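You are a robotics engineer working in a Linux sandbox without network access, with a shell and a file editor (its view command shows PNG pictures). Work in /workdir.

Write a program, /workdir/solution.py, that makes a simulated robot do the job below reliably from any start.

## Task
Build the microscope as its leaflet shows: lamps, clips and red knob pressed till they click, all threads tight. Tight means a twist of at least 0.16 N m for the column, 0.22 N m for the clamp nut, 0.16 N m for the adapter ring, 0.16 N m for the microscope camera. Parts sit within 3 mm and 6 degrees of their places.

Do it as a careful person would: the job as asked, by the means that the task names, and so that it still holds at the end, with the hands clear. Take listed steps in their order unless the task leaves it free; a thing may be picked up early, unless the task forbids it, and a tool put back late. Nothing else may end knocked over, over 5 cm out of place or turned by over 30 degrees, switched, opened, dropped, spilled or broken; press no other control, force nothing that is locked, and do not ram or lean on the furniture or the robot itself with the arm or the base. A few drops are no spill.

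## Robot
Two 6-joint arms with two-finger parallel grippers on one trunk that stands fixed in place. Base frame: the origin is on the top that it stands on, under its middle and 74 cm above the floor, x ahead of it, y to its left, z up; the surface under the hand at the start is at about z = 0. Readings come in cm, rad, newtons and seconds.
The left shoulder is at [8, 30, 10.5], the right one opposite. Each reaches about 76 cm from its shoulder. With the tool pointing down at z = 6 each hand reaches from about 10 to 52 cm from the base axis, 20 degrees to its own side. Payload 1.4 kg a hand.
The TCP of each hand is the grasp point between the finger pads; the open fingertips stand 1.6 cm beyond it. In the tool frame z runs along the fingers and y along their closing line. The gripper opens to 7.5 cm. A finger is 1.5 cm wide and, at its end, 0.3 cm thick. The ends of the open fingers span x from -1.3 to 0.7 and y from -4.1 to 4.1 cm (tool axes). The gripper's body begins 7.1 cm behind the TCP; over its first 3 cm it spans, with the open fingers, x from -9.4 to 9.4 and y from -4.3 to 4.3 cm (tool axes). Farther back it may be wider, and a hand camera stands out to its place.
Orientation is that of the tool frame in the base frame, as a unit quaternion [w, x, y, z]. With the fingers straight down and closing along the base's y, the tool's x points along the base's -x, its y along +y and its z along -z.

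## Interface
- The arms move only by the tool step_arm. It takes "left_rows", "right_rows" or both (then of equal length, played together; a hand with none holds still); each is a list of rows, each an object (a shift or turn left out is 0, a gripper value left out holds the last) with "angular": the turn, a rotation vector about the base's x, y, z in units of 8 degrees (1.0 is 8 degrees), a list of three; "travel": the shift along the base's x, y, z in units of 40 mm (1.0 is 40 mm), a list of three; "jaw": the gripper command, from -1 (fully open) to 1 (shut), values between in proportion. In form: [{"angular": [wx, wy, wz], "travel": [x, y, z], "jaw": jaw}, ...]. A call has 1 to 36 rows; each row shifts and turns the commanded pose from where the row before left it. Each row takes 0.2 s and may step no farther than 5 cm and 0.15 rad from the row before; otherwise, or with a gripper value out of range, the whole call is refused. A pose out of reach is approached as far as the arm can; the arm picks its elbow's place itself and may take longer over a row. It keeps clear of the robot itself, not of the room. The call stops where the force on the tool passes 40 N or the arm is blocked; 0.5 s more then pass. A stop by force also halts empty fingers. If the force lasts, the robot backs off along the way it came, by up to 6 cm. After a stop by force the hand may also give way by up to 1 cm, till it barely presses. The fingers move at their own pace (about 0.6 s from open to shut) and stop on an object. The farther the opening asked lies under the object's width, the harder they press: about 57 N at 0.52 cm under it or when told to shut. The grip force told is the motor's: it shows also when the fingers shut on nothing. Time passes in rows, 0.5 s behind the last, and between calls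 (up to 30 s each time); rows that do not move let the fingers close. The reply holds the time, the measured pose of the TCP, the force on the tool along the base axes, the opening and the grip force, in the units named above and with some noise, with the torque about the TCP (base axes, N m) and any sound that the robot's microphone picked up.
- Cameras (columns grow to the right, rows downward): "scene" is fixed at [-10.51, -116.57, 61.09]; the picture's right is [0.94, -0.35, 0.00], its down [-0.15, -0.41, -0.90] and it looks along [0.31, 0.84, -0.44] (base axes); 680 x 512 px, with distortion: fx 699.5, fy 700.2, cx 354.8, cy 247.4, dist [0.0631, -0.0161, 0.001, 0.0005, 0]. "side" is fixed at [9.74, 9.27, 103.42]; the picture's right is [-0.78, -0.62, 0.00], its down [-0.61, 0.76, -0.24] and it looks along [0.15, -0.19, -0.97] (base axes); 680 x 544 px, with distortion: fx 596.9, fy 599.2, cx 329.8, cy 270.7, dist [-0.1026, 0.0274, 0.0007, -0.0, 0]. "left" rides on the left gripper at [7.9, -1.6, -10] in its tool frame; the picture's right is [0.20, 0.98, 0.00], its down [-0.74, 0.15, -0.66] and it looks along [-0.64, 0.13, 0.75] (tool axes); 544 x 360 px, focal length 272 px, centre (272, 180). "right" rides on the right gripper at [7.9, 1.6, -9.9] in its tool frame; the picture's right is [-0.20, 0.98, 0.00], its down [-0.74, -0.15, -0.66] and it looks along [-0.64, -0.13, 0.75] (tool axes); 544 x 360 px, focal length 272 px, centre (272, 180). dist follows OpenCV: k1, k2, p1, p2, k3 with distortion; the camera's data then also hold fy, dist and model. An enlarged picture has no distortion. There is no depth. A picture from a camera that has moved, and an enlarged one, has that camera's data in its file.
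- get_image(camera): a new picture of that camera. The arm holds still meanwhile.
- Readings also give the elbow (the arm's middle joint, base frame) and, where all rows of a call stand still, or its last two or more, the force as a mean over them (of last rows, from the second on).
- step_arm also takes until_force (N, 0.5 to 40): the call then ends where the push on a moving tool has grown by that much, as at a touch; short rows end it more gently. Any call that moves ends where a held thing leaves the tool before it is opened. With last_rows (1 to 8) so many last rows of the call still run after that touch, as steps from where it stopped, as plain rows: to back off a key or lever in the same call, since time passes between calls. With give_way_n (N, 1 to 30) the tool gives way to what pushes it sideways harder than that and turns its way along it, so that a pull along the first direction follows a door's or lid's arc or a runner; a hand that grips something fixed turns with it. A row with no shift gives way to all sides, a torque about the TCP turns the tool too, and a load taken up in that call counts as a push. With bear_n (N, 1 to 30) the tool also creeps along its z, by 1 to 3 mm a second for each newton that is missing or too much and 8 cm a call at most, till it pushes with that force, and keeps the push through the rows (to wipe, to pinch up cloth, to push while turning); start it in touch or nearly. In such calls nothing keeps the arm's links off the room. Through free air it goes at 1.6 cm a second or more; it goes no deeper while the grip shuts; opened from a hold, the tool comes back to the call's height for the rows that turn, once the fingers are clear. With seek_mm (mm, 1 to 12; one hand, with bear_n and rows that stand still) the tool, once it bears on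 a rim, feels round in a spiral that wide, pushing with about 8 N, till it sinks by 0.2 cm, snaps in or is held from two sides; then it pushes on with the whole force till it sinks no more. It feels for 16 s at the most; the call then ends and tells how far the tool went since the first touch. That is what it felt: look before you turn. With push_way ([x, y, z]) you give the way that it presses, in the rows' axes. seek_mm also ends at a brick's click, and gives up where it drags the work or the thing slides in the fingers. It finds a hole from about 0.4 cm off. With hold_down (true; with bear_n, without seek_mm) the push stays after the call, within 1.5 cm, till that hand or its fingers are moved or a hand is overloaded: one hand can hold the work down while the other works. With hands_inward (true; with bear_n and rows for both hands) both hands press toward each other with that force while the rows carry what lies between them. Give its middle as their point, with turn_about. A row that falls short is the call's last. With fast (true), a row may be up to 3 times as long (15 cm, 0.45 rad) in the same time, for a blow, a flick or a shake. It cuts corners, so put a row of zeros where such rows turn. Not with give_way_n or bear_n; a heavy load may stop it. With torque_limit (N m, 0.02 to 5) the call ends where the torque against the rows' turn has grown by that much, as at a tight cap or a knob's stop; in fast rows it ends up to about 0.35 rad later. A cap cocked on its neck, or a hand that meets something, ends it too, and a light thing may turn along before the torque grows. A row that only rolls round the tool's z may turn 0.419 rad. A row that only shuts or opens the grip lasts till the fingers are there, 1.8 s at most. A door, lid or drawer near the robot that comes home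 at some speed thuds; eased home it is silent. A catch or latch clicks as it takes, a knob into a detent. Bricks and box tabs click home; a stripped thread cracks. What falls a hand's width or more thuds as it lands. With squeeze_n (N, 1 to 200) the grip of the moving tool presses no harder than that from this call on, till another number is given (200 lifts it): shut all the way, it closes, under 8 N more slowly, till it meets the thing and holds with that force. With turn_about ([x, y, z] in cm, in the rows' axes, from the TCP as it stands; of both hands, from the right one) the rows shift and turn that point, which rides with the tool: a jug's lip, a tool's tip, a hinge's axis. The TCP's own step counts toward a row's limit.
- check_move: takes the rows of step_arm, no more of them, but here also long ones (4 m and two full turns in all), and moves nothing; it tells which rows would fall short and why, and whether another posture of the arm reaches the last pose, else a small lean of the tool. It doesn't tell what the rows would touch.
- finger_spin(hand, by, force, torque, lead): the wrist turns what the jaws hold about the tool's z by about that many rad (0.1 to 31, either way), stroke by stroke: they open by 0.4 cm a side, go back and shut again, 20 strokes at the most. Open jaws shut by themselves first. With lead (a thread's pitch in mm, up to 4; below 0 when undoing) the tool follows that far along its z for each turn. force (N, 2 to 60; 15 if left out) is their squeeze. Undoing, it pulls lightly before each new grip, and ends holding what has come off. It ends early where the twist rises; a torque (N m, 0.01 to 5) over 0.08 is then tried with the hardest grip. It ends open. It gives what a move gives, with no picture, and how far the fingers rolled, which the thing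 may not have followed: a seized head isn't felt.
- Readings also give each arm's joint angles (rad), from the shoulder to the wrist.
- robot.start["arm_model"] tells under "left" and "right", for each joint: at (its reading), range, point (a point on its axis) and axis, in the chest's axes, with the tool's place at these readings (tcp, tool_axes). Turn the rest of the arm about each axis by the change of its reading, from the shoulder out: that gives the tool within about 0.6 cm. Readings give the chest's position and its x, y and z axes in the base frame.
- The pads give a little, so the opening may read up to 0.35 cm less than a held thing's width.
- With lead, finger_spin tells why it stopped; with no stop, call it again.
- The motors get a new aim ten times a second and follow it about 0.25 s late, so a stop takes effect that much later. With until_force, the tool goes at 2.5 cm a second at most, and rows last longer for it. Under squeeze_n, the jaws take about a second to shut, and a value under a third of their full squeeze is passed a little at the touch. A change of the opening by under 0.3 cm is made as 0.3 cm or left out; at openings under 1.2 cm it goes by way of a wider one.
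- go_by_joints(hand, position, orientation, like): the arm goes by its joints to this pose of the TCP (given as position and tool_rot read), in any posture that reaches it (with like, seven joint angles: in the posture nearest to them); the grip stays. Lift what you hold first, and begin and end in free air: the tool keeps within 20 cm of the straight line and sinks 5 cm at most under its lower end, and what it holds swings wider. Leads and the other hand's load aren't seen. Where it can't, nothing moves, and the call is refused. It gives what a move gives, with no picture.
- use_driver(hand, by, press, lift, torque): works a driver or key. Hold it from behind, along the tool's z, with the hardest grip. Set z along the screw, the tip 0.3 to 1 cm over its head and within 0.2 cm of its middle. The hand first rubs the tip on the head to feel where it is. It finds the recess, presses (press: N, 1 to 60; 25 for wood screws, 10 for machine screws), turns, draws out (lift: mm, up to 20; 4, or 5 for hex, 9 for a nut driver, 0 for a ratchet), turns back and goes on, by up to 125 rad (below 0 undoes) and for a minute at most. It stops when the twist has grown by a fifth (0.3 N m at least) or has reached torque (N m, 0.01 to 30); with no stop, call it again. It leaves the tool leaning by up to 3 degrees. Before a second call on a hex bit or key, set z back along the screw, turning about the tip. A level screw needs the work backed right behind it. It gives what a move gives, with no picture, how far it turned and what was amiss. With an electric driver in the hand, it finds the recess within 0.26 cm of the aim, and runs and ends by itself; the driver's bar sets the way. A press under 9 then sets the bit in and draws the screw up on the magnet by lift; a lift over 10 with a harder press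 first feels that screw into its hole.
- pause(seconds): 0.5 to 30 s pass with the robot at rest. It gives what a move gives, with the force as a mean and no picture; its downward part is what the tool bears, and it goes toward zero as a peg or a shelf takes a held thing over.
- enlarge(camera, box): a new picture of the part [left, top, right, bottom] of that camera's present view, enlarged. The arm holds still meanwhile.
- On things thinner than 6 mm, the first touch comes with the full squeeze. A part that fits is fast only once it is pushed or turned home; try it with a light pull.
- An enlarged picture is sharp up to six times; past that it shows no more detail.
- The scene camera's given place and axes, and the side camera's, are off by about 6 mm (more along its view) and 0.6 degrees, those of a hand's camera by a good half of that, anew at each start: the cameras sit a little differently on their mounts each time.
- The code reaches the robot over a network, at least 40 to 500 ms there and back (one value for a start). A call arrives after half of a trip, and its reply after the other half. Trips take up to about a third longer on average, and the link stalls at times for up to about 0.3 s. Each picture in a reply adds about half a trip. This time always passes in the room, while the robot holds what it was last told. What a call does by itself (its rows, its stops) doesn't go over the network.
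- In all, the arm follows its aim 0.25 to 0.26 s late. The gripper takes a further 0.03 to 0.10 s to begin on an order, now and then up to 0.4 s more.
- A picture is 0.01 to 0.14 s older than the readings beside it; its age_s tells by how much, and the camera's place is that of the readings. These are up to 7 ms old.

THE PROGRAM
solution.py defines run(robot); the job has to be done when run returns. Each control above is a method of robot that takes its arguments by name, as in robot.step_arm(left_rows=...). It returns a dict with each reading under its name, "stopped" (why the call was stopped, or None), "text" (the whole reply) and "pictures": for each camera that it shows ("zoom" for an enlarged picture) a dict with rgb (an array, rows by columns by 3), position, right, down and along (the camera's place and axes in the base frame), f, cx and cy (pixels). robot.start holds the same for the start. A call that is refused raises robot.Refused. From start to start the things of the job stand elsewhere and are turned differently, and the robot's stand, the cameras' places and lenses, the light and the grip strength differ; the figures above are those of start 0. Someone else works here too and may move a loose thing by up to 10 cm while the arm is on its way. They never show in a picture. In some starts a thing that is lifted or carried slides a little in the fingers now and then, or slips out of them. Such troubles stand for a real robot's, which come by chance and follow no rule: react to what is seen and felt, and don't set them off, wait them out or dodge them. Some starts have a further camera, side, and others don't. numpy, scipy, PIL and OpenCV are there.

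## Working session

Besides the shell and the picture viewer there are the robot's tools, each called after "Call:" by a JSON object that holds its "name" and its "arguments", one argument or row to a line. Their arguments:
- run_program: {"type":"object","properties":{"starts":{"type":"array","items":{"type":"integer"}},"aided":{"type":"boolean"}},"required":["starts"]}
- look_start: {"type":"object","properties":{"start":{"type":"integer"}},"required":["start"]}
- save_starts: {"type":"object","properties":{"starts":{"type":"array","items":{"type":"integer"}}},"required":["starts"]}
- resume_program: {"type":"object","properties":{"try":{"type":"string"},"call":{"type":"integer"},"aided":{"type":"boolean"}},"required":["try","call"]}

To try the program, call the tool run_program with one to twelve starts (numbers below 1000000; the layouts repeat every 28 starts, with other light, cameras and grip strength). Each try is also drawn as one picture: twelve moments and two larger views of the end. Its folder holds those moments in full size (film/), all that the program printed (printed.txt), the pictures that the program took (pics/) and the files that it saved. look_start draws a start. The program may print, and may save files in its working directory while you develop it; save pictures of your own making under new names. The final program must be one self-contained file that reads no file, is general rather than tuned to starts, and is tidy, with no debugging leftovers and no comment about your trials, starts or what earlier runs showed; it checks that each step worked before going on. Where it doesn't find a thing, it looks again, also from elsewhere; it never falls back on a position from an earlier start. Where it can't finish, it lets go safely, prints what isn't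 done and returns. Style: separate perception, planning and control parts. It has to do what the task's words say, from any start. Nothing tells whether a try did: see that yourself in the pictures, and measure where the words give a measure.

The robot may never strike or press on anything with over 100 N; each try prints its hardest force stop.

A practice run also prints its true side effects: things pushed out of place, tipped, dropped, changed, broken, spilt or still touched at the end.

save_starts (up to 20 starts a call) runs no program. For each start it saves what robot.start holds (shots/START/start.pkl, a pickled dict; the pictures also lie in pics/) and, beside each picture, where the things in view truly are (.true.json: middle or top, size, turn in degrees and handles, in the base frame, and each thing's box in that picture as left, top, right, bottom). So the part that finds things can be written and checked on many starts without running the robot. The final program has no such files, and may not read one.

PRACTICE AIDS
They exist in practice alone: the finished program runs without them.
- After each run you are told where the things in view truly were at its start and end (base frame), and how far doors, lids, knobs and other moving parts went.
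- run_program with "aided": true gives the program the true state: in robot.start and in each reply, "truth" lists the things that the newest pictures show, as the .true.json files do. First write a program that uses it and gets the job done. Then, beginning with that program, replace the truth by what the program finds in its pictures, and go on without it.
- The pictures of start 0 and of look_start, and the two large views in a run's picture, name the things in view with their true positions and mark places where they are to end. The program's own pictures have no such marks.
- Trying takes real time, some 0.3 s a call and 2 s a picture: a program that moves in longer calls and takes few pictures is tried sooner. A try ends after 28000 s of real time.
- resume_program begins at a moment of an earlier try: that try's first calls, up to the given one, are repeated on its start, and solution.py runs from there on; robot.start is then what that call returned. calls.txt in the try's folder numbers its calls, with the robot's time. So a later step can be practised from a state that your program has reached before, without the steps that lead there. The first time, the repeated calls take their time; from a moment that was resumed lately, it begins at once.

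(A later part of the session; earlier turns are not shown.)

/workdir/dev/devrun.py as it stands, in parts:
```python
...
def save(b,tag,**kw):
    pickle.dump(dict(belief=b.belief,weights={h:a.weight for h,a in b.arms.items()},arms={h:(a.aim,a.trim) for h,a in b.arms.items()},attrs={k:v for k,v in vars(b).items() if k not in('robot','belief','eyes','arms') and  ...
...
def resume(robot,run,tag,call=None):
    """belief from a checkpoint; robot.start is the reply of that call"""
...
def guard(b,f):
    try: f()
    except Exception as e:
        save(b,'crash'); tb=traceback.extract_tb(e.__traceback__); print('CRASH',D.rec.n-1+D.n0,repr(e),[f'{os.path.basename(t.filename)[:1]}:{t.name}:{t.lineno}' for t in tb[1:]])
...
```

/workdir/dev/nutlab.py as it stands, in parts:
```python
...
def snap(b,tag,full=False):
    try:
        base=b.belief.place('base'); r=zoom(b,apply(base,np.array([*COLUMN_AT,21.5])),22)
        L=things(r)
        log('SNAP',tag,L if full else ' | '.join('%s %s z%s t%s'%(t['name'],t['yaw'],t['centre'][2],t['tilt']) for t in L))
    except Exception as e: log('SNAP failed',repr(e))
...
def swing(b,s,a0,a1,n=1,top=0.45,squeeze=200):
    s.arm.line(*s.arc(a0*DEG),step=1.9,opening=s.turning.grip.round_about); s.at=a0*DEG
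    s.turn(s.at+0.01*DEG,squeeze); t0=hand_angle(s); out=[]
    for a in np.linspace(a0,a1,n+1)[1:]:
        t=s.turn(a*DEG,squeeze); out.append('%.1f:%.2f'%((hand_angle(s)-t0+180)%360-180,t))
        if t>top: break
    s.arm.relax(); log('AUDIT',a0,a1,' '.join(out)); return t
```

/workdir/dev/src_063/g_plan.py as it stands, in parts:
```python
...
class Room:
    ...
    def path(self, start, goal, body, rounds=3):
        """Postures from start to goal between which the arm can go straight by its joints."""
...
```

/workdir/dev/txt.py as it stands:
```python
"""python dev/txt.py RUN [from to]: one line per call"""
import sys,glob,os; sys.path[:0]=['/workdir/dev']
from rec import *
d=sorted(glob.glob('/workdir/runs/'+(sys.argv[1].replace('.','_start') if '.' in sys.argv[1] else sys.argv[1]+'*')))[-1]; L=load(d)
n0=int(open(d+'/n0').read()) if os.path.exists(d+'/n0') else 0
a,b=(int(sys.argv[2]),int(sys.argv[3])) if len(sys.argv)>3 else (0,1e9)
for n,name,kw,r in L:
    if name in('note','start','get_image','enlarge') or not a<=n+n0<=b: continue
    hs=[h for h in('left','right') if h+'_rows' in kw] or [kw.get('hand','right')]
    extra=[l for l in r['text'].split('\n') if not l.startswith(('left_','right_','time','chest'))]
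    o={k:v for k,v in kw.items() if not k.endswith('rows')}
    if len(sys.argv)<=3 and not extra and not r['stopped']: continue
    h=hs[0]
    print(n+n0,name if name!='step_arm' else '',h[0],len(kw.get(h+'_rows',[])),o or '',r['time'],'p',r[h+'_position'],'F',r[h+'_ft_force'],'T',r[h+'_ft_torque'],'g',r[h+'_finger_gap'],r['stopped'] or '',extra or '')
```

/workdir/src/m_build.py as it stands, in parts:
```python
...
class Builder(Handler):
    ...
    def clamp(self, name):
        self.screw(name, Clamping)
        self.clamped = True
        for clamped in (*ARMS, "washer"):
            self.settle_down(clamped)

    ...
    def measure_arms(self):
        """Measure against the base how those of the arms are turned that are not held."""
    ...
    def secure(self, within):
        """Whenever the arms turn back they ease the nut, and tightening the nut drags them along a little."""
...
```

```bash
cd /workdir && cat src/k_job.py
```

```text
from j_crew import *

# =====================================================================================
# The job, part 1: taking a part and bringing it home.
# =====================================================================================


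class HemmedIn(NoWay):
    """A part that no hand gets at."""

    def __init__(self, name):
        super().__init__(f"no way to take the {name}")
        self.name = name


class Load:
    """A part in a hand.  yaw is how it is to stand on its seat, and slide the height at which it is let go."""

    def __init__(self, belief, name, taking):
        self.belief, self.name, self.part = belief, name, PARTS[name]
        self.planned, self.hand, self.grip = taking, taking.hand, taking.grip
        self.yaw = self.slide = 0.0
        self.clicks_before, self.is_on_column = np.inf, False

    @property
    def hold(self):
        return inv(self.belief.place(self.name)) @ self.belief.place(self.hand)

    def taking(self):
        """The hold as it has turned out."""
        taking = copy(self.planned)
        taking.hold = self.hold
        return taking

    def seat(self, z=0.0):
        return seat_of(self.belief, self.name, z, self.yaw)

    def tool(self, z=0.0):
        return self.seat(z) @ self.hold

    def miss(self):
        return untwist(inv(self.seat()) @ self.belief.place(self.name))

    def in_place(self):
        """Where a part that is held on its seat stays once it is free, with what doubt, and on what."""
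        local = self.part.seat @ upright(0, 0, 0, self.yaw + self.miss()[5])
        return local, spread((0.1, 0.1, 0.15), (2, 2.5, 1.5 * shows_yaw(self.name))), self.part.host

    def pin(self, is_clamped):
        """An arm that is held by its far end may turn in the fingers, but its sleeve stays on the column."""
        if self.is_on_column:
            self.belief.loosen(self.name, spread(0.02, 0.5, self.grip.middle))
            self.belief.fuse(self.name, self.part.host, self.part.seat @ upright(0, 0, 0, self.yaw + self.miss()[5]),
                             np.diag([400.0, 400, 100, 0, 0, 0] if is_clamped else [100.0, 100, 0, 0, 0, 0]))

    def swung(self, z):
        """The tool pose that gives the part a height and its yaw, and leaves the rest to what guides it."""
        miss, tool = self.miss(), self.belief.place(self.hand)
        return shifted(turned(tool, -EZ * miss[5], self.belief.place(self.name)[:3, 3]), EZ * (z - miss[2]))


class Handler(Crew):
    def __init__(self, robot, belief=None):
        super().__init__(robot, belief)
        self.load, self.steadied, self.clicked, self.homed, self.clamped = None, None, set(), set(), False
        self.holds_used, self.attempt = {name: [] for name in PARTS}, 0

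    def planner(self, name):
        return Planner(self.belief, name, self.holds_used[name], self.attempt)

    # ---------------------------------------------------------------- taking

    def hover(self, name, choices):
        """Bring an open hand near a part for the best hold that can be come at; tells the hold and the way back."""
        for _, taking in choices:
            hand, tool = taking.hand, self.belief.place(name) @ taking.hold
            above = way_out(self.room(hand, other_arm=not self.may_move(OTHER[hand]), daring=True), tool, taking.body)
            if above is not None:
                self.holds_used[name].append((hand, tool))
                self.arms[hand].open(taking.grip.opening)
                self.go(hand, self.arms[hand].posture(above), [tool])
                log("TAKE", name, hand, taking.lean / DEG, taking.heading / DEG, taking.grip.tip, taking.grip.at)
                return taking, above[:3, 3] - tool[:3, 3]
        raise HemmedIn(name)

    def close_on(self, name, choices, squeeze=200):
        """Shut a hand on a part where it is."""
        belief = self.belief
        taking, back = self.hover(name, choices)
        arm, root = self.arms[taking.hand], belief.root(name)
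        if root not in SIDE:
            belief.loosen(root, in_plane(belief.place(root), 0.2, 1.0))
        if belief.parent[name] in (None, "tray"):
            belief.loosen(name, in_plane(belief.place(name), 0.15, 4 * shows_yaw(name)))
        self.eyes.measure_all(self.eyes.picture(arm.hand))
        seen = self.inspect(arm.hand, name, points_of(name, belief.place(name)))
        self.heed()
        if not seen and not self.confirm(name, OTHER[arm.hand]):
            raise Missing(name)
        arm.line(shifted(belief.place(name) @ taking.hold, 0.5 * back))
        self.inspect(arm.hand, name, points_of(name, belief.place(name)))
        arm.approach(belief.place(name) @ taking.hold)
        log("at grasp", untwist(inv(belief.place(name) @ taking.hold) @ arm.tool) * SHOW)
        self.shut_on(name, taking, squeeze)
        return taking

    def shut_on(self, name, taking, squeeze):
        arm = self.arms[taking.hand]
        width = arm.shut(squeeze)
        log("width", width, taking.grip.width)
        if abs(width + 0.1 - taking.grip.width) > 0.37:
            arm.open(taking.grip.opening)
            raise Trouble(f"the {name} is not between the fingers as it should be")

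    def grasp(self, name, choices):
        belief, taking = self.belief, self.close_on(name, choices)
        fingers, grip = taking.hand + " fingers", taking.grip
        local = inv(belief.place(fingers)) @ belief.place(name)
        middle = apply(local, grip.middle)
        doubt = spread(0.12, (2.5, 2.5, 5 * shows_yaw(name)), grip.middle)
        belief.put(name, shifted(local, -EY * middle[1]), doubt, fingers)
        self.load = Load(belief, name, taking)
        return self.load

    def pick_up(self, name, choices):
        load = self.grasp(name, choices)
        arm = self.arms[load.hand]
        arm.weight = load.part.weight
        arm.line(shifted(arm.tool, EZ * (load.part.lift + 2.0)), step=0.6)
        seen = self.inspect(arm.hand, name, points_of(name, self.belief.place(name)))
        log("in hand", seen, untwist(load.planned.hold @ self.belief.local[name]) * SHOW, "force", arm.force)

    def let_go(self, load, local, doubt, parent):
        """Open the hand; the part then is expected at some place on a parent."""
        arm = self.arms[load.hand]
        arm.relax()
        arm.open(load.grip.ajar)
        self.belief.put(load.name, local, doubt, parent)
        self.load, self.swept = None, []

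    def open_up(self, load, *whereabouts):
        """Let go of a part and draw the hand away."""
        was = shape_of(load.name), self.belief.place(load.name)
        self.let_go(load, *whereabouts)
        self.withdraw(load.hand, [was])

    # ---------------------------------------------------------------- changing the hold

    def put_aside(self, load, place):
        arm, name = self.arms[load.hand], load.name
        self.go(load.hand, arm.posture(shifted(place @ load.hold, 3 * EZ)), [place @ load.hold])
        self.glance(load, points_of(name, place))
        arm.settle(shifted(place @ load.hold, 0.6 * EZ), 0.2)
        arm.line(shifted(place @ load.hold, -0.3 * EZ), step=0.3, rest=1)
        there = self.belief.place(name)
        log("aside", untwist(inv(place) @ there) * SHOW)
        there = resting(place, there)
        self.open_up(load, there, in_plane(there, 0.4, 4, *(() if is_standing(there) else (0.1, 5))), None)
        if not self.confirm(name, load.hand):
            raise Missing(name)

    def hand_over(self, load, place, taker):
        giver = self.arms[load.hand]
        self.go(load.hand, giver.posture(place @ load.hold))
        self.glance(load, points_of(load.name, place))
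        self.grasp(load.name, [(0, taker)])
        self.arms[taker.hand].weight, giver.weight = load.part.weight, 0.0
        giver.open(load.grip.opening)
        self.withdraw(load.hand)
        self.park(load.hand)

    def fetch(self, name):
        """Get a part into a hold in which it can be put home; tells how to put it."""
        for _ in range(5):
            planner, load = self.planner(name), self.load
            if load is None:
                self.pick_up(name, planner.first_holds(self.free_spots(name)))
                continue
            ways = puttings(planner.without[load.hand], name, load.grip, load.hold)
            if ways:
                return ways[0]
            spots = self.free_spots(name)
            for _, way in (planner.detours([(0.0, load.taking())], spots) or planner.detours([(0.0, load.planned)], spots)
                           or planner.resting_places([(0.0, load.planned)], spots))[:1]:
                log("DETOUR", way.place[:3, 3], yaw_of(way.place) / DEG, way.taker and way.taker.lean / DEG)
                if way.taker:
                    self.hand_over(load, way.place, way.taker)
                else:
                    self.put_aside(load, way.place)
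        raise NoWay(f"no hold in which the {name} can be put home")

    # ---------------------------------------------------------------- bringing home

    def glance(self, load, points):
        """Measure afresh how a part sits in the hand after it was carried; tells whether it was made out."""
        belief = self.belief
        belief.loosen(load.name, spread(0.1, 2.0, load.grip.middle))
        belief.loosen("base", in_plane(belief.place("base"), 0.1, 0.4))
        self.eyes.measure_all(self.eyes.picture(load.hand))
        return self.inspect(load.hand, load.name, points)

    def remeasure(self, load, points, tried=None):
        """Measure a held part and some points of the work with both cameras."""
        name, other = load.name, OTHER[load.hand]
        points = np.vstack([points, points_of(name, self.belief.place(name))])
        self.eyes.seen, self.eyes.missed = set(), set()
        seen = self.glance(load, points)
        log("remeasured", load.hand, int(seen), load.miss() * SHOW)
        self.watch(other, name, points, tried)
        if not self.inspect(other, name, points) and not seen:
            raise Missing(name)
        log("remeasured", other, load.miss() * SHOW)
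        if "base" in self.eyes.missed - self.eyes.seen and not self.confirm("base", other):
            raise Missing("base")

    def check(self, load):
        """Measure a held part against what it goes onto."""
        points = np.vstack([points_of(load.name, self.belief.place(load.name)), load.seat(load.miss()[2] - 1.5)[:3, 3]])
        if not any([self.inspect(hand, load.name, points) for hand in SIDE]):
            self.remeasure(load, points)

    def bring(self, load, putting):
        arm, part = self.arms[load.hand], load.part
        load.yaw, load.slide = putting.yaw, putting.slide
        stops = [load.tool(z) for z in np.linspace(part.depth + 1.2, load.slide, 4)]
        self.go(load.hand, arm.posture(stops[0]), stops[1:])
        self.keep_free(load.hand, stops + [shifted(stops[-1], -5 * EZ)] * (part.joint == "click"))
        self.remeasure(load, points_of(load.name, load.seat(part.depth - part.lead)))

    def align(self, load, height):
        arm = self.arms[load.hand]
        arm.line(load.tool(height), step=0.7)
        for _ in range(3):
            self.check(load)
            for _ in range(3):
                if np.hypot(*load.miss()[:2]) > 0.08 or np.linalg.norm(load.miss()[3:]) > 0.8 * DEG:
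                    arm.correct(load.tool(height))
            log("aligned", load.miss() * SHOW)
            if np.hypot(*load.miss()[:2]) < 0.12:
                break

    def sink(self, load, height, enough, step, shake=0.4):
        """Lower a held part to a height; if it stops short of enough, on a rim or by the joints' friction, nudge and shake it."""
        arm = self.arms[load.hand]
        arm.line(load.tool(height), step=step)
        log("lowered", height, load.miss() * SHOW, arm.force)
        if load.miss()[2] > enough:
            arm.line(load.tool(height), push=7.5 * shake, rest=2)
            log("nudged", load.miss() * SHOW, arm.force)
        if load.miss()[2] > enough:
            arm.wiggle(load.tool(load.miss()[2] - 0.75 * shake), shake, 3)
            log("wiggled", load.miss() * SHOW, arm.force)
        return load.miss()[2] <= enough

    def enter(self, load, end):
        """Start a held part into its fit, which it is to follow down to some height."""
        arm, part = self.arms[load.hand], load.part
        gate = part.depth - part.lead
        if part.lead:
            arm.settle(load.tool(part.depth + 0.45), 0.2)
        tried = []
        for shake in (0.4, 0.75, 1.1):
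            self.align(load, gate + 0.45)
            if self.sink(load, max(end, gate - 0.9), max(end + 0.2, gate - 0.5, 0.3), 0.25, shake):
                return
            arm.line(load.tool(gate + 0.8), step=0.5)
            self.remeasure(load, points_of(load.name, load.seat(gate)), tried)
        raise Trouble(f"the {load.name} doesn't go in")

    def poise(self, load):
        """Hold a part that is let go above its fit true, with the fingertips just clear of the rim."""
        tips = apply(load.hold, hand_body(load.hand, round(load.grip.width, 1)).points)[:, 2].min()
        self.align(load, load.part.depth - min(tips, 0) + 0.2)

    def slide_down(self, load, end):
        start = load.miss()[2]
        for height in np.linspace(start, end, 2 + int(abs(start - end) / 2))[1:]:
            if not self.sink(load, height, height + 0.35, 0.5):
                break

    def square_up(self, load):
        """Turn a part that is guided by its fit to its yaw."""
        arm, height = self.arms[load.hand], min(load.miss()[2], load.slide)
        for _ in range(4):
            load.pin(self.clamped)
            self.check(load)
            askew = abs(load.miss()[5])
            log("squaring", load.miss() * SHOW)
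            if askew < 0.5 * load.part.play:
                break
            arm.relax()
            arm.settle(load.swung(height), 0.15, 4, 0.3 * load.part.play)
            self.allow_creep(askew / DEG * (load.name in ARMS))

    def has_clicked(self, load):
        if self.arms[load.hand].clicks > load.clicks_before:
            self.clicked.add(load.name)
        return load.name in self.clicked

    def press(self, load):
        """Push harder and harder until the part clicks.  One that is a little askew jams, so the firmest pushes rock it."""
        arm, tool = self.arms[load.hand], load.swung(load.miss()[2])
        q, start, last = arm.posture(tool), load.miss(), 0
        for push in (10, 15, 20, 24, 28, 31, 34, 37):
            stopped, last = arm.bear(q, last, push), push
            if push >= load.part.snap and not stopped and not self.has_clicked(load):
                stopped = arm.rock(tool, load.seat()[:3, 3], 3.5 * DEG, push)
            log("push", push, arm.force, load.miss() * SHOW, self.has_clicked(load), stopped)
            if stopped or self.has_clicked(load) or np.hypot(*(load.miss() - start)[:2]) > 1.0:
                break
        arm.send([arm.aim_for(q)], step=1.0, rest=2)
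        self.has_clicked(load)

    def set_home(self, load):
        """Take a part that is in its fit the rest of the way, and let it go."""
        part = load.part
        if part.is_poised:
            self.poise(load)
        elif part.joint == "loose" and load.miss()[2] > load.slide + 0.15:
            self.slide_down(load, load.slide)
        if not part.any_yaw:
            self.square_up(load)
        if part.joint == "click" and not self.has_clicked(load) and not is_makeshift(part, load.grip):
            self.press(load)
        miss = load.miss()
        self.open_up(load, *self.landing(load))
        log("let go", miss * SHOW)
        self.examine(load.name, miss[2])

    def landing(self, load):
        """Where a part in its fit comes to rest once it is free, with what doubt, and on what."""
        part = load.part
        rest = self.rest_of(load.name) @ upright(0, 0, part.rest * (part.joint == "thread"), load.yaw + load.miss()[5])
        return rest, spread((0.1, 0.1, 0.25), (1.5, 1.5, 3 * shows_yaw(load.name))), part.host

    def deliver(self, load, putting):
        self.bring(load, putting)
        load.clicks_before = self.arms[load.hand].clicks
        if not load.part.is_poised:
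            self.enter(load, load.slide if load.part.joint == "loose" else load.part.rest - 0.1)
        self.set_home(load)

    # ---------------------------------------------------------------- holding the work

    def holds_in_place(self, name):
        """Holds on a seated part by a free hand, well away from the other one if that can't make room."""
        place = self.belief.place(name)
        for cost, taking in self.planner(name).in_place()[:80]:
            hand, other = taking.hand, OTHER[taking.hand]
            if self.may_move(hand) and (self.may_move(other) or arms_apart(
                    self.belief, {hand: joints_for(hand, place @ taking.hold), other: None}) > 3):
                yield cost, taking

    def take_in_place(self, name, choices, yaw=0.0):
        """Take hold of a part on its host, on which it is to have some yaw."""
        load = self.grasp(name, choices)
        load.yaw = load.miss()[5] if load.part.any_yaw else yaw
        load.clicks_before, load.is_on_column = self.arms[load.hand].clicks, name in ARMS
        load.pin(self.clamped)
        self.keep_free(load.hand, [self.arms[load.hand].tool, load.tool()])
        self.remeasure(load, points_of(name, load.seat()))
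        load.pin(self.clamped)
        return load

    def steady(self, choices):
        """Take hold of the screen bracket, and keep it level and true."""
        load = self.take_in_place("screen bracket", choices)
        self.load, self.steadied, self.swept = None, load, []
        if not self.clamped:
            self.arms[load.hand].settle(load.tool(), 0.1)
        self.square_up(load)
        self.belief.put("washer", PARTS["washer"].seat, spread(0.06, 1), "base")

    def let_be(self):
        load, self.steadied = self.steadied, None
        if load is not None:
            self.set_down_in_place(load)

    def bar(self):
        """Let go of the screen bracket, and only bar its way with the fingertips."""
        load, self.steadied = self.steadied, None
        arm, out = self.arms[load.hand], (load.seat() @ load.grip.frame)[:3, 2]
        depth = load.grip.span[1] - apply(inv(load.grip.frame) @ load.hold, hand_body(load.hand, 0.8).points)[:, 2].min()
        touching = shifted(load.tool(-0.1), depth * out)
        self.let_go(load, *load.in_place())
        self.busy.add(load.hand)
        arm.line(shifted(touching, 0.8 * out), step=0.7)
        arm.open(0.8)
        arm.settle(touching, 0.06)
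        log("barred", untwist(inv(touching) @ arm.tool) * SHOW, depth)

    def set_down_in_place(self, load):
        self.open_up(load, *load.in_place())

    # ---------------------------------------------------------------- looking at the work

    def rest_of(self, name):
        return PARTS[name].seat if self.clamped else PARTS[name].seat @ PARTS[name].sag

    def miss_of(self, name):
        """How far a part on its host is from its seat."""
        local = inv(self.rest_of(name)) @ self.belief.local[name]
        return untwist(local @ upright(0, 0, 0, -yaw_of(local) * PARTS[name].any_yaw))

    def allow_creep(self, degrees):
        for name in ARMS:
            if self.belief.parent[name] == "base":
                self.belief.loosen(name, spread(0, np.array([0.25, 0.25, 1]) * degrees))

    def yaw_on_base(self, name):
        """The yaw of a part that looks the same after half a turn."""
        return wrap(yaw_of(inv(self.belief.place("base")) @ self.belief.place(name)), np.pi)

    def examine(self, name, let_go_at=0.0):
        """Measure a part on its host; it may have stuck anywhere up to the height at which it was let go."""
        belief, tried = self.belief, []
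        local, doubt, host = belief.local[name], belief.doubt(name, belief.parent[name]), belief.parent[name]
        guesses = [local @ upright(0, 0, z) for z in (0, *np.arange(let_go_at, 0.9, -1.2))]
        points = np.vstack([points_of(name, belief.place(host) @ guess) for guess in guesses[:2]])
        for attempt in range(4):
            hands = [hand for hand in SIDE if self.sees(hand, name, points) > 0.3]
            if attempt or not hands:
                hands = sorted(SIDE, key=lambda hand: -SIDE[hand] * points[0, 1])[attempt % 2:][:1]
                self.watch(hands[0], name, points, tried, 0.55)
            views = [self.survey_site(hand, name, points) for hand in hands]
            for guess in guesses:
                belief.put(name, guess, doubt, host)
                if any([self.eyes.measure(view, name, 0.62).sound for view in views]) and self.miss_of(name)[2] > -0.35:
                    log("END", name, self.miss_of(name) * SHOW)
                    return
        raise Missing(name)
```

```bash
cd /workdir && cat src/j_crew.py
```

```text
from i_control import *

# =====================================================================================
# Control, part 2: the two arms together, getting about and looking.
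# =====================================================================================

TRAY_ZONE = Shape(box((31, 50), (-43, -22), (9, 21), BLACK))
SURVEY = (("left", (33, -9), 1.0), ("left", (38, 12), 1.0), ("left", (20, 8), 1.0), ("left", (22, 26), 1.0),
          ("left", (30, -8), 0.6), ("right", (33, -13), 1.0), ("right", (32, -27), 1.0), ("right", (34, -42), 1.0))
SHOW = np.array([1, 1, 1, 57.3, 57.3, 57.3])


def log(*words):
    pass


def checkpoint(*words):
    pass


class Missing(Trouble):
    """A thing that is not where it was thought to be."""

    def __init__(self, name):
        super().__init__(f"the {name} is not where it should be")
        self.name = name


def rest_postures(hand):
    """Postures that are out of the way, swung out farther and farther."""
    tool = pose(arm_foot(hand) + (19, 5 * SIDE[hand], 21), tool_turn(15 * DEG * SIDE[hand], 24 * DEG))
    return [joints_for(hand, turned(tool, EZ * SIDE[hand] * angle * DEG, arm_foot(hand))) for angle in (0, 25, 50, 75)]


def staleness(way, tried):
    """How much a direction of view is like those tried."""
    return sum(15 * max(0, way @ old - 0.8) for old in tried)


def points_of(name, place, heights=(-np.inf, np.inf)):
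    """Some points on a part, between two heights on it."""
    skin = shape_of(name).skin(1.0)
    skin = skin[(skin[:, 2] > heights[0]) & (skin[:, 2] < heights[1])]
    return apply(place, skin[thinned(len(skin), 60)])


class Crew:
    def __init__(self, robot, belief=None):
        self.belief = belief or Belief()
        self.eyes = Eyes(robot, self.belief)
        self.arms = {hand: Arm(robot, self.belief, hand) for hand in SIDE}
        self.sought = {name: Quest(name, True) for name in ON_TABLE}
        self.sought["tray"].ghosts = [(TRAY_ZONE, np.eye(4))]
        self.unproven, self.swept, self.busy, self.bench = {}, [], set(), None

    def room(self, hand, extra=(), **options):
        """As long as something is sought, the hand keeps above the tallest part."""
        quests = [*self.sought.values(), *self.unproven.values()]
        ghosts = [ghost for quest in quests for ghost in quest.ghosts]
        return Room(self.belief, hand, extra=[*extra, *ghosts], level=9.7 if quests else 0, **options)

    def may_move(self, hand):
        return hand not in self.busy and not self.belief.held(hand)

    def free_hand(self, spot):
        return min(SIDE, key=lambda hand: (not self.may_move(hand), -SIDE[hand] * (spot[1] + 5)))

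    def rise(self, arm):
        """Up from the start pose, straight at first, leaning out as the wrist needs it."""
        tool = arm.tool
        across = np.cross(EZ, unit((tool[:3, 3] - arm_foot(arm.hand)) * (1, 1, 0)))
        stages = [(tool[2, 3] + 2.5, 3), (18, 13)] + [(25.5, 29)] * (arm.hand == "right")
        raised = [(shifted(tool, EZ * (z - tool[2, 3])), lean) for z, lean in stages]
        arm.line(*[turned(t, -across * lean * DEG, t[:3, 3]) for t, lean in raised], step=1.5)

    def park(self, hand, stops=(None,)):
        """Rest an arm well away from some postures of the other one."""
        def apart(q):
            return min(5.0, *[arms_apart(self.belief, {hand: q, OTHER[hand]: stop}) for stop in stops])

        self.arms[hand].go(max(rest_postures(hand), key=apart), self.room(hand))

    def heed(self):
        """A part that has been seen to be gone from its place on the table may now be in the way anywhere."""
        for name in sorted(self.eyes.gone & set(PARTS)):
            self.eyes.gone.remove(name)
            if self.belief.knows(name) and self.belief.parent[name] is None:
                raise Missing(name)

    def go(self, hand, q, later=()):
        """Move one arm, and first the other one out of its way, also for the tool poses that come later."""
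        self.heed()
        arm, other = self.arms[hand], OTHER[hand]
        stops = [q] + [arm.posture(tool) for tool in later]
        if self.may_move(other) and any(arms_apart(self.belief, {hand: s, other: None}) < 4.5 for s in stops):
            self.park(other, stops)
        try:
            arm.go(q, self.room(hand))
        except NoWay:
            if self.may_move(other):
                self.park(other, [*stops, *np.linspace(arm.joints, q, 3)])
            arm.go(q, self.room(hand, apart=2.5))

    def keep_free(self, hand, tools):
        """Keep the other arm out of the space that this one is about to use."""
        arm = self.arms[hand]
        self.swept = [thing for tool in tools for thing in self.belief.arm_things(hand, arm.posture(tool))]

    def withdraw(self, hand, extra=()):
        """Draw a hand straight away from whatever it is close to."""
        arm, room = self.arms[hand], self.room(hand, extra, apart=0.5, daring=True)
        if room.clearance(arm.joints, room.body()) < 1.2:
            away = way_out(room, arm.tool, room.body())
            with suppress(Trouble):
                arm.line(shifted(arm.tool, -2.5 * arm.tool[:3, 2]) if away is None else away)

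    # ---------------------------------------------------------------- finding things

    def view_from(self, hand, points, distance, dislike, things=()):
        """Take a free hand to the best viewpoint for some points that it can get to."""
        arm, room = self.arms[hand], self.room(hand, swept=self.swept, apart=4.0)
        for _, q in zip(range(10 * self.may_move(hand)), viewpoints(room, points, distance, dislike, things)):
            with suppress(NoWay):
                if effort(q, arm.joints) > 3:
                    arm.go(q, self.room(hand), 1)
                return

    def look_at(self, spot, distance, steepness, hand, sure=0.6, tried=()):
        """Look for things round a spot on the table, from another side than those tried."""
        other = OTHER[hand]
        if self.may_move(other) and np.linalg.norm(self.arms[other].tool[:2, 3] - spot[:2]) < 22:
            self.park(other)
        self.view_from(hand, [spot], distance, lambda way: 4 * abs(steepness - way[2]) + staleness(way, tried) / 2)
        self.look_round(hand, sure)

    def look_round(self, hand, sure=0.6):
        """Look for all that is sought; a smaller thing in the very place of a find was a piece of that one."""
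        belief, view = self.belief, self.eyes.picture(hand)
        self.eyes.measure_fingers(view)
        self.eyes.measure_all(view)
        for name, quest in list(self.sought.items()):
            if name == "base" or belief.knows("base"):
                if self.eyes.search(view, name, quest, 0.47 if name == "tray" else sure):
                    log("found", name, untwist(belief.place(name)) * SHOW)
                    del self.sought[name]
                    if quest.has_fallen and not is_standing(belief.place(name)):
                        self.unproven[name] = quest
                    for other in belief.clashing(shape_of(name), belief.place(name)):
                        if other in PARTS and belief.parent[other] is None and shape_of(other).reach < shape_of(name).reach:
                            log("mistaken", other)
                            belief.forget(other)
                            self.sought[other] = Quest(other, self.bench is None)
                    if belief.riders(name):
                        self.eyes.measure_all(view)

    def survey(self):
        for arm in self.arms.values():
            if arm.tool[2, 3] < 17:
                self.rise(arm)
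        for hand, spot, steepness in SURVEY:
            self.look_at(np.array([*spot, 0]), 30, steepness, hand)
        self.find_all()
        self.bench = np.array([self.belief.place(name)[:2, 3] for name in self.belief.names()])

    def free_spots(self, name, *shunned):
        """Spots where the kit was laid out and away from some things, those between a part and the base first."""
        edges = ConvexHull(self.bench).equations
        spots = np.mgrid[16:45:4, -30:27:4].reshape(2, -1).T
        spots = spots[(spots @ edges[:, :2].T + edges[:, 2]).max(1) < 0]
        for other in shunned:
            spots = spots[np.linalg.norm(spots - self.belief.place(other)[:2, 3], axis=1) > 15]
        return spots[np.argsort(np.linalg.norm(spots - 0.5 * self.belief.place(name)[:2, 3] - (13, -3), axis=1))]

    def find(self, name):
        """Look for a thing that is not known: from several sides where there are hints of it, and all over the table."""
        quest, steepness, looks = self.sought[name], cycle((0.8, 0.95, 0.65)), []

        def sides_tried(spot):
            return [way for old, way in looks if np.linalg.norm(spot - old) < 3]

        for sweep, (sure, shift) in enumerate(((0.6, 0), (0.53, -6), (0.47, 4))):
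            spots, followed = [np.array([x + shift, y - shift, 0]) for y in (24, 8, -8, -24, -40) for x in (22, 38)], 0
            while spots and name in self.sought:
                hints = [spot for _, spot in sorted(quest.hints, key=lambda hint: -hint[0]) if len(sides_tried(spot)) < 3 + sweep]
                spot, followed = (hints[0], followed + 1) if hints and followed < 7 else (spots.pop(0), followed)
                log("looking for", name, spot)
                hand = self.free_hand(spot)
                self.look_at(spot, 22 + shape_of(name).reach, next(steepness), hand, sure, sides_tried(spot))
                looks.append((spot, unit(self.belief.place(hand + " eye")[:3, 3] - spot)))
        if name in self.sought:
            raise Trouble(f"the {name} is not to be found")

    def find_all(self):
        for _ in range(2 * len(self.sought) + 5):
            if self.sought:
                self.find(next(iter(self.sought)))
            while self.unproven:
                name, quest = next(iter(self.unproven.items()))
                if self.belief.knows(name) and not self.size_up(name):
                    quest.mistakes.append(self.belief.place(name))
                    self.belief.forget(name)
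                    self.sought[name] = quest
                del self.unproven[name]
        if self.sought:
            raise Trouble(f"the {next(iter(self.sought))} is not to be made out")

    def find_again(self, name):
        """Look for a thing that has been moved or has fallen, first round the place where it was."""
        belief = self.belief
        was = apply(belief.place(name), shape_of(name).middle) * (1, 1, 0)
        tall = [name, *belief.riders(name)] if belief.parent[name] or belief.riders(name) else []
        self.sought[name] = Quest(name, False, [(shape_of(thing), belief.place(thing)) for thing in tall], [(0.43, was)])
        self.eyes.gone.discard(name)
        belief.forget(name)
        self.look_round(min(SIDE, key=lambda hand: np.linalg.norm(self.arms[hand].tool[:3, 3] - was)))
        self.find_all()

    def size_up(self, name):
        """Whether further views bear out a thing that was found lying; they also tell how it leans."""
        points, tried, sound = points_of(name, self.belief.place(name)), [], []
        while sum(sound) < 2 and len(sound) < 4:
            hand = self.free_hand(points[0])
            self.watch(hand, name, points, tried, 0.75)
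            sound.append(self.eyes.measure(self.eyes.close_up(hand, points), name, 0.72).sound)
        log("sized up", name, sound, self.belief.place(name)[:3, 3], -self.belief.place(name)[2, :3])
        return sum(sound) == 2

    # ---------------------------------------------------------------- measuring things

    def survey_site(self, hand, name, points):
        """A picture enlarged round some points, in which the parts in place, but for one, have been measured."""
        belief, view = self.belief, self.eyes.close_up(hand, points)
        for other in belief.names():
            if other != name and belief.root(other) == "base":
                self.eyes.measure(view, other, 0.6)
        return view

    def inspect(self, hand, name, points):
        view = self.survey_site(hand, name, points)
        fit = self.eyes.measure(view, name, 0.55)
        return fit.sound or fit.count > 60 and self.eyes.measure_widely(view, name)

    def confirm(self, name, hand):
        """Whether a thing is about where it should be, as seen by a hand's camera that is brought to look."""
        points = points_of(name, self.belief.place(name))
        if self.sees(hand, name, points) < 0.5:
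            self.watch(hand, name, points, height=0.7)
        return self.inspect(hand, name, points)

    def relocate(self, name):
        """Whether a thing is about where it should be, as seen from any of several sides."""
        place, tried = self.belief.place(name), []
        points = points_of(name, place)
        circle = np.vstack([points_of(name, place @ upright(0, 0, 0, yaw)) for yaw in np.arange(4) * np.pi / 2])
        for hand in 2 * sorted(SIDE, key=lambda hand: -SIDE[hand] * points[0, 1]):
            self.watch(hand, name, points, tried, 0.65)
            if self.inspect(hand, name, points):
                return True
            if self.belief.parent[name] and shows_yaw(name) and self.eyes.measure_turned(self.eyes.close_up(hand, circle), name):
                return True
        return False

    def sees(self, hand, name, points):
        """The share of some points on a part that a hand's camera sees from where it is."""
        belief = self.belief
        eye, local = belief.place(hand + " eye")[:3, 3], apply(inv(belief.place(hand + " eye")), points)
        inside = (np.abs(FOCAL * local[:, :2]) < PICTURE / 2 * local[:, 2:]).all(1) & (local[:, 2] < 32)
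        things = belief.things([name]) + belief.hand_things(hand) + belief.arm_things(OTHER[hand])
        return inside.mean() * share_seen(eye, points, things)

    def watch(self, hand, name, points, tried=None, height=0.4):
        """Bring a hand's camera to see some points across the other camera's line of sight, from a side not tried."""
        belief, middle, tried = self.belief, np.mean(points, axis=0), [] if tried is None else tried
        first = unit(belief.place(OTHER[hand] + " eye")[:3, 3] - middle)

        def dislike(way):
            return 3 * (way @ first) ** 2 + 2 * abs(way[2] - height) + staleness(way, tried)

        self.view_from(hand, points, 20, dislike, belief.things([name]) + belief.arm_things(OTHER[hand]))
        tried.append(unit(belief.place(hand + " eye")[:3, 3] - middle))
        self.eyes.measure_all(self.eyes.picture(hand))
```

```bash
cd /workdir && cat > solution.py <<'EOF'
import sys; sys.path.insert(0,'/workdir/dev')
from nutlab import *
def run(robot):
    robot,b,B,S=resume(robot,'059.135','nut')
    def main():
        snap(b,'start')
        b.clamp('nut')
        snap(b,'clamped')
        save(b,'clamped')
        yaws=b.measure_arms()
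        b.swing('focus arm',yaws['focus arm']+3*DEG)
        snap(b,'swung')
        save(b,'swung')
        b.secure(1.1*DEG)
        snap(b,'secured')
        save(b,'secured')
    guard(b,main)
EOF
```

```text
(no output)
```

Call:
{"name": "resume_program", "arguments": {
  "try": "059_start135",
  "call": 712,
  "aided": true
}}

```text
start 135: the program ran to its end; ended at 1338 s after 65 calls; force stops 0; side effects: scope shelf is still touched; picture: runs/064_start135/film.png
truly, at the start (base frame, cm): microscope base middle [31.1, -6.2, 2.0], turned -87.0 degrees; stage plate middle [22.4, -41.4, 1.8], turned -86.0 degrees; collar middle [16.8, 17.1, 0.6], turned -122.0 degrees; lamp bracket middle [29.7, 7.7, 1.0], turned -90.0 degrees; ring light middle [41.7, -22.3, 1.1], turned -114.0 degrees; spacer tube middle [30.1, 16.6, 2.3], turned -64.0 degrees; focus arm middle [23.2, -20.4, 2.0], turned -100.0 degrees; screen bracket middle [43.6, 14.3, 0.9], turned -90.0 degrees; brass washer middle [23.5, -33.2, 1.7], turned -86.0 degrees; zoom lens middle [38.5, 27.2, 4.8], turned -96.0 degrees; small monitor middle [37.9, -41.4, 4.4], turned -86.0 degrees; stage clip middle [30.8, -41.4, 1.9], turned -86.0 degrees; spot lamp middle [29.7, -31.7, 4.4], turned -86.0 degrees; stage clip middle [31.1, -45.9, 1.9], turned -86.0 degrees; spot lamp middle [30.1, -36.4, 4.4], turned -86.0 degrees; dimmer knob middle [35.2, 16.0, 0.9], turned -92.0 degrees
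truly, at the end (base frame, cm): microscope base middle [31.1, -7.3, 2.0], turned -93.0 degrees; stage plate middle [28.7, -7.1, 2.3], turned 51.0 degrees; collar middle [38.6, -7.7, 8.2], turned 148.0 degrees; lamp bracket middle [32.8, -7.6, 9.8], turned -91.0 degrees; ring light middle [28.6, -7.5, 10.2], turned -123.0 degrees; spacer tube middle [38.6, -7.7, 13.0], turned -137.0 degrees; focus arm middle [33.2, -7.3, 17.3], turned -95.0 degrees; screen bracket middle [37.5, -14.5, 20.2], turned -100.0 degrees; brass washer middle [38.7, -7.7, 21.0], turned -15.0 degrees; zoom lens middle [38.5, 27.2, 4.8], turned -96.0 degrees; small monitor middle [37.9, -41.4, 4.4], turned -86.0 degrees; stage clip middle [31.2, -5.1, 3.1], turned -93.0 degrees; spot lamp middle [34.5, -1.7, 5.6], turned -93.0 degrees; stage clip middle [31.0, -9.5, 3.1], turned -93.0 degrees; spot lamp middle [33.8, -13.2, 5.6], turned -94.0 degrees; dimmer knob middle [22.3, -12.6, 3.2], turned 162.0 degrees
CRASH 777 Trouble('the right arm was stopped on its way: stopped in row 9 (right hand): the held thing left the tool; the commanded pose is now the measured one') ['s:main:10', 'm:measure_arms:143', 'j:view_from:125', 'i:go:132']
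```

```bash
cd /workdir && cat runs/064_start135/log.txt | grep -v "   fit" | cut -c1-330; python dev/txt.py 064.135 770 777 | cut -c1-300 | tail -40
```

```text
714 SNAP start microscope base -87.0 z2.0 t0 | stage plate 57.0 z2.3 t0 | collar 151.0 z8.2 t0 | lamp bracket -87.0 z9.8 t0 | ring light -119.0 z10.2 t0 | focus arm -84.0 z17.3 t0 | screen bracket -87.0 z20.2 t0 | brass washer -2.0 z21.0 t0 | zoom lens -96.0 z4.8 t0 | small monitor -86.0 z4.4 t0 | stage clip -87.0 z3.1 t0 | spot
716 TAKE screen bracket right 28.00 180.00 -1.10 (13.5, 0.88)
721 at grasp [-0.02 -0.01 -0.07 -0.04 -0.36  0.15]
722 width 1.71 1.76
724 remeasured right 1 [-0.06  0.01 -0.01  0.29 -0.03 -0.12]
727 remeasured left [-0.03  0.01  0.    0.27  0.03 -0.14]
729 squaring [-0.02 -0.01  0.01  0.26  0.06 -0.08]
729 TURN nut left 56.00 114.00 0.50
736 turn 28.50 0.41 [ 1.9 -2.9  2.8] 0.00 -0.02 3.48
739 turn 25.00 0.50 [-0.2 -1.9  0.5] 0.00 -0.03 3.51
742 turn -100.00 0.09 [-0.7  2.7  0.1] 0.00 -0.03 3.48
745 turn -100.00 0.04 [0.  1.7 2.5] 0.00 -0.14 3.48
751 barred [ 0.   -0.04  0.03  0.17 -0.25  0.15] 2.31
754 turn 28.50 0.10 [ 2.1 -1.8  1.9] 0.00 0.01 3.48
755 turn 28.50 0.10 [ 2.4 -4.1  4.4] 0.00 0.01 3.48
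756 turn 28.50 0.15 [-4.4  1.1  0.1] 0.00 0.01 3.48
757 turn 28.50 0.05 [ 3.4 -2.   3.1] 0.00 0.01 3.48
760 turn 28.50 0.05 [ 0.3 -0.8  2.7] 0.00 0.00 3.48
761 turn 28.50 0.15 [-0.5  0.   3.1] 0.00 0.00 3.48
762 turn 28.50 0.12 [ 2.5 -2.7  2.9] 0.00 0.00 3.48
763 turn 28.50 0.19 [-3.3 -1.  -0.4] 0.00 0.00 3.48
766 turn 28.50 0.59 [ 0.4 -4.   0. ] 0.00 -0.05 3.45
769 turn 25.00 0.48 [-0.5 -3.3  0.6] 0.00 -0.06 3.48
774 SNAP clamped microscope base -93.0 z2.0 t0 | stage plate 51.0 z2.3 t0 | collar 143.0 z8.2 t0 | lamp bracket -96.0 z9.8 t0 | ring light -128.0 z10.2 t0 | spacer tube -143.0 z13.0 t0 | focus arm -101.0 z17.2 t0 | screen bracket -105.0 z20.2 t0 | brass washer -21.0 z21.0 t0 | zoom lens -96.0 z4.8 t0 | small monitor -86.0 z4.4 t
774 SAVED clamped wall 460 cpu 18
777 SAVED crash wall 488 cpu 19
770  l 3  1326.8 p [38.89, -5.18, 22.86] F [1.3, -1.7, 0.8] T [0.02, 0.04, -0.01] g 4.89  ["left joints allow a turn about the tool's z of: [1.92, -2.094]"]
772  l 5  1329.1 p [36.42, -2.79, 25.86] F [1.3, -0.5, 0.2] T [0.01, -0.01, -0.05] g 4.89  ["left joints allow a turn about the tool's z of: [1.92, -2.094]"]
773  r 5  1331.0 p [31.12, -21.27, 22.66] F [6.5, 5.0, 3.6] T [0.07, 0.13, -0.16] g 1.68  ["right joints allow a turn about the tool's z of: [3.491, -0.349]"]
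775  l 7  1333.8 p [24.44, -2.49, 23.97] F [0.5, -1.4, 2.5] T [0.03, 0.04, -0.02] g 4.89  ["left joints allow a turn about the tool's z of: [2.618, -1.571]"]
777  r 18  1338.0 p [33.44, -21.57, 23.67] F [0.1, 1.3, 1.5] T [-0.02, 0.07, 0.03] g 0.81 stopped in row 9 (right hand): the held thing left the tool; the commanded pose is now the measured one ["right joints allow a turn about the tool's z of: [3.142, -1.047]", 'stopped in row 9 (right hand): the h
```

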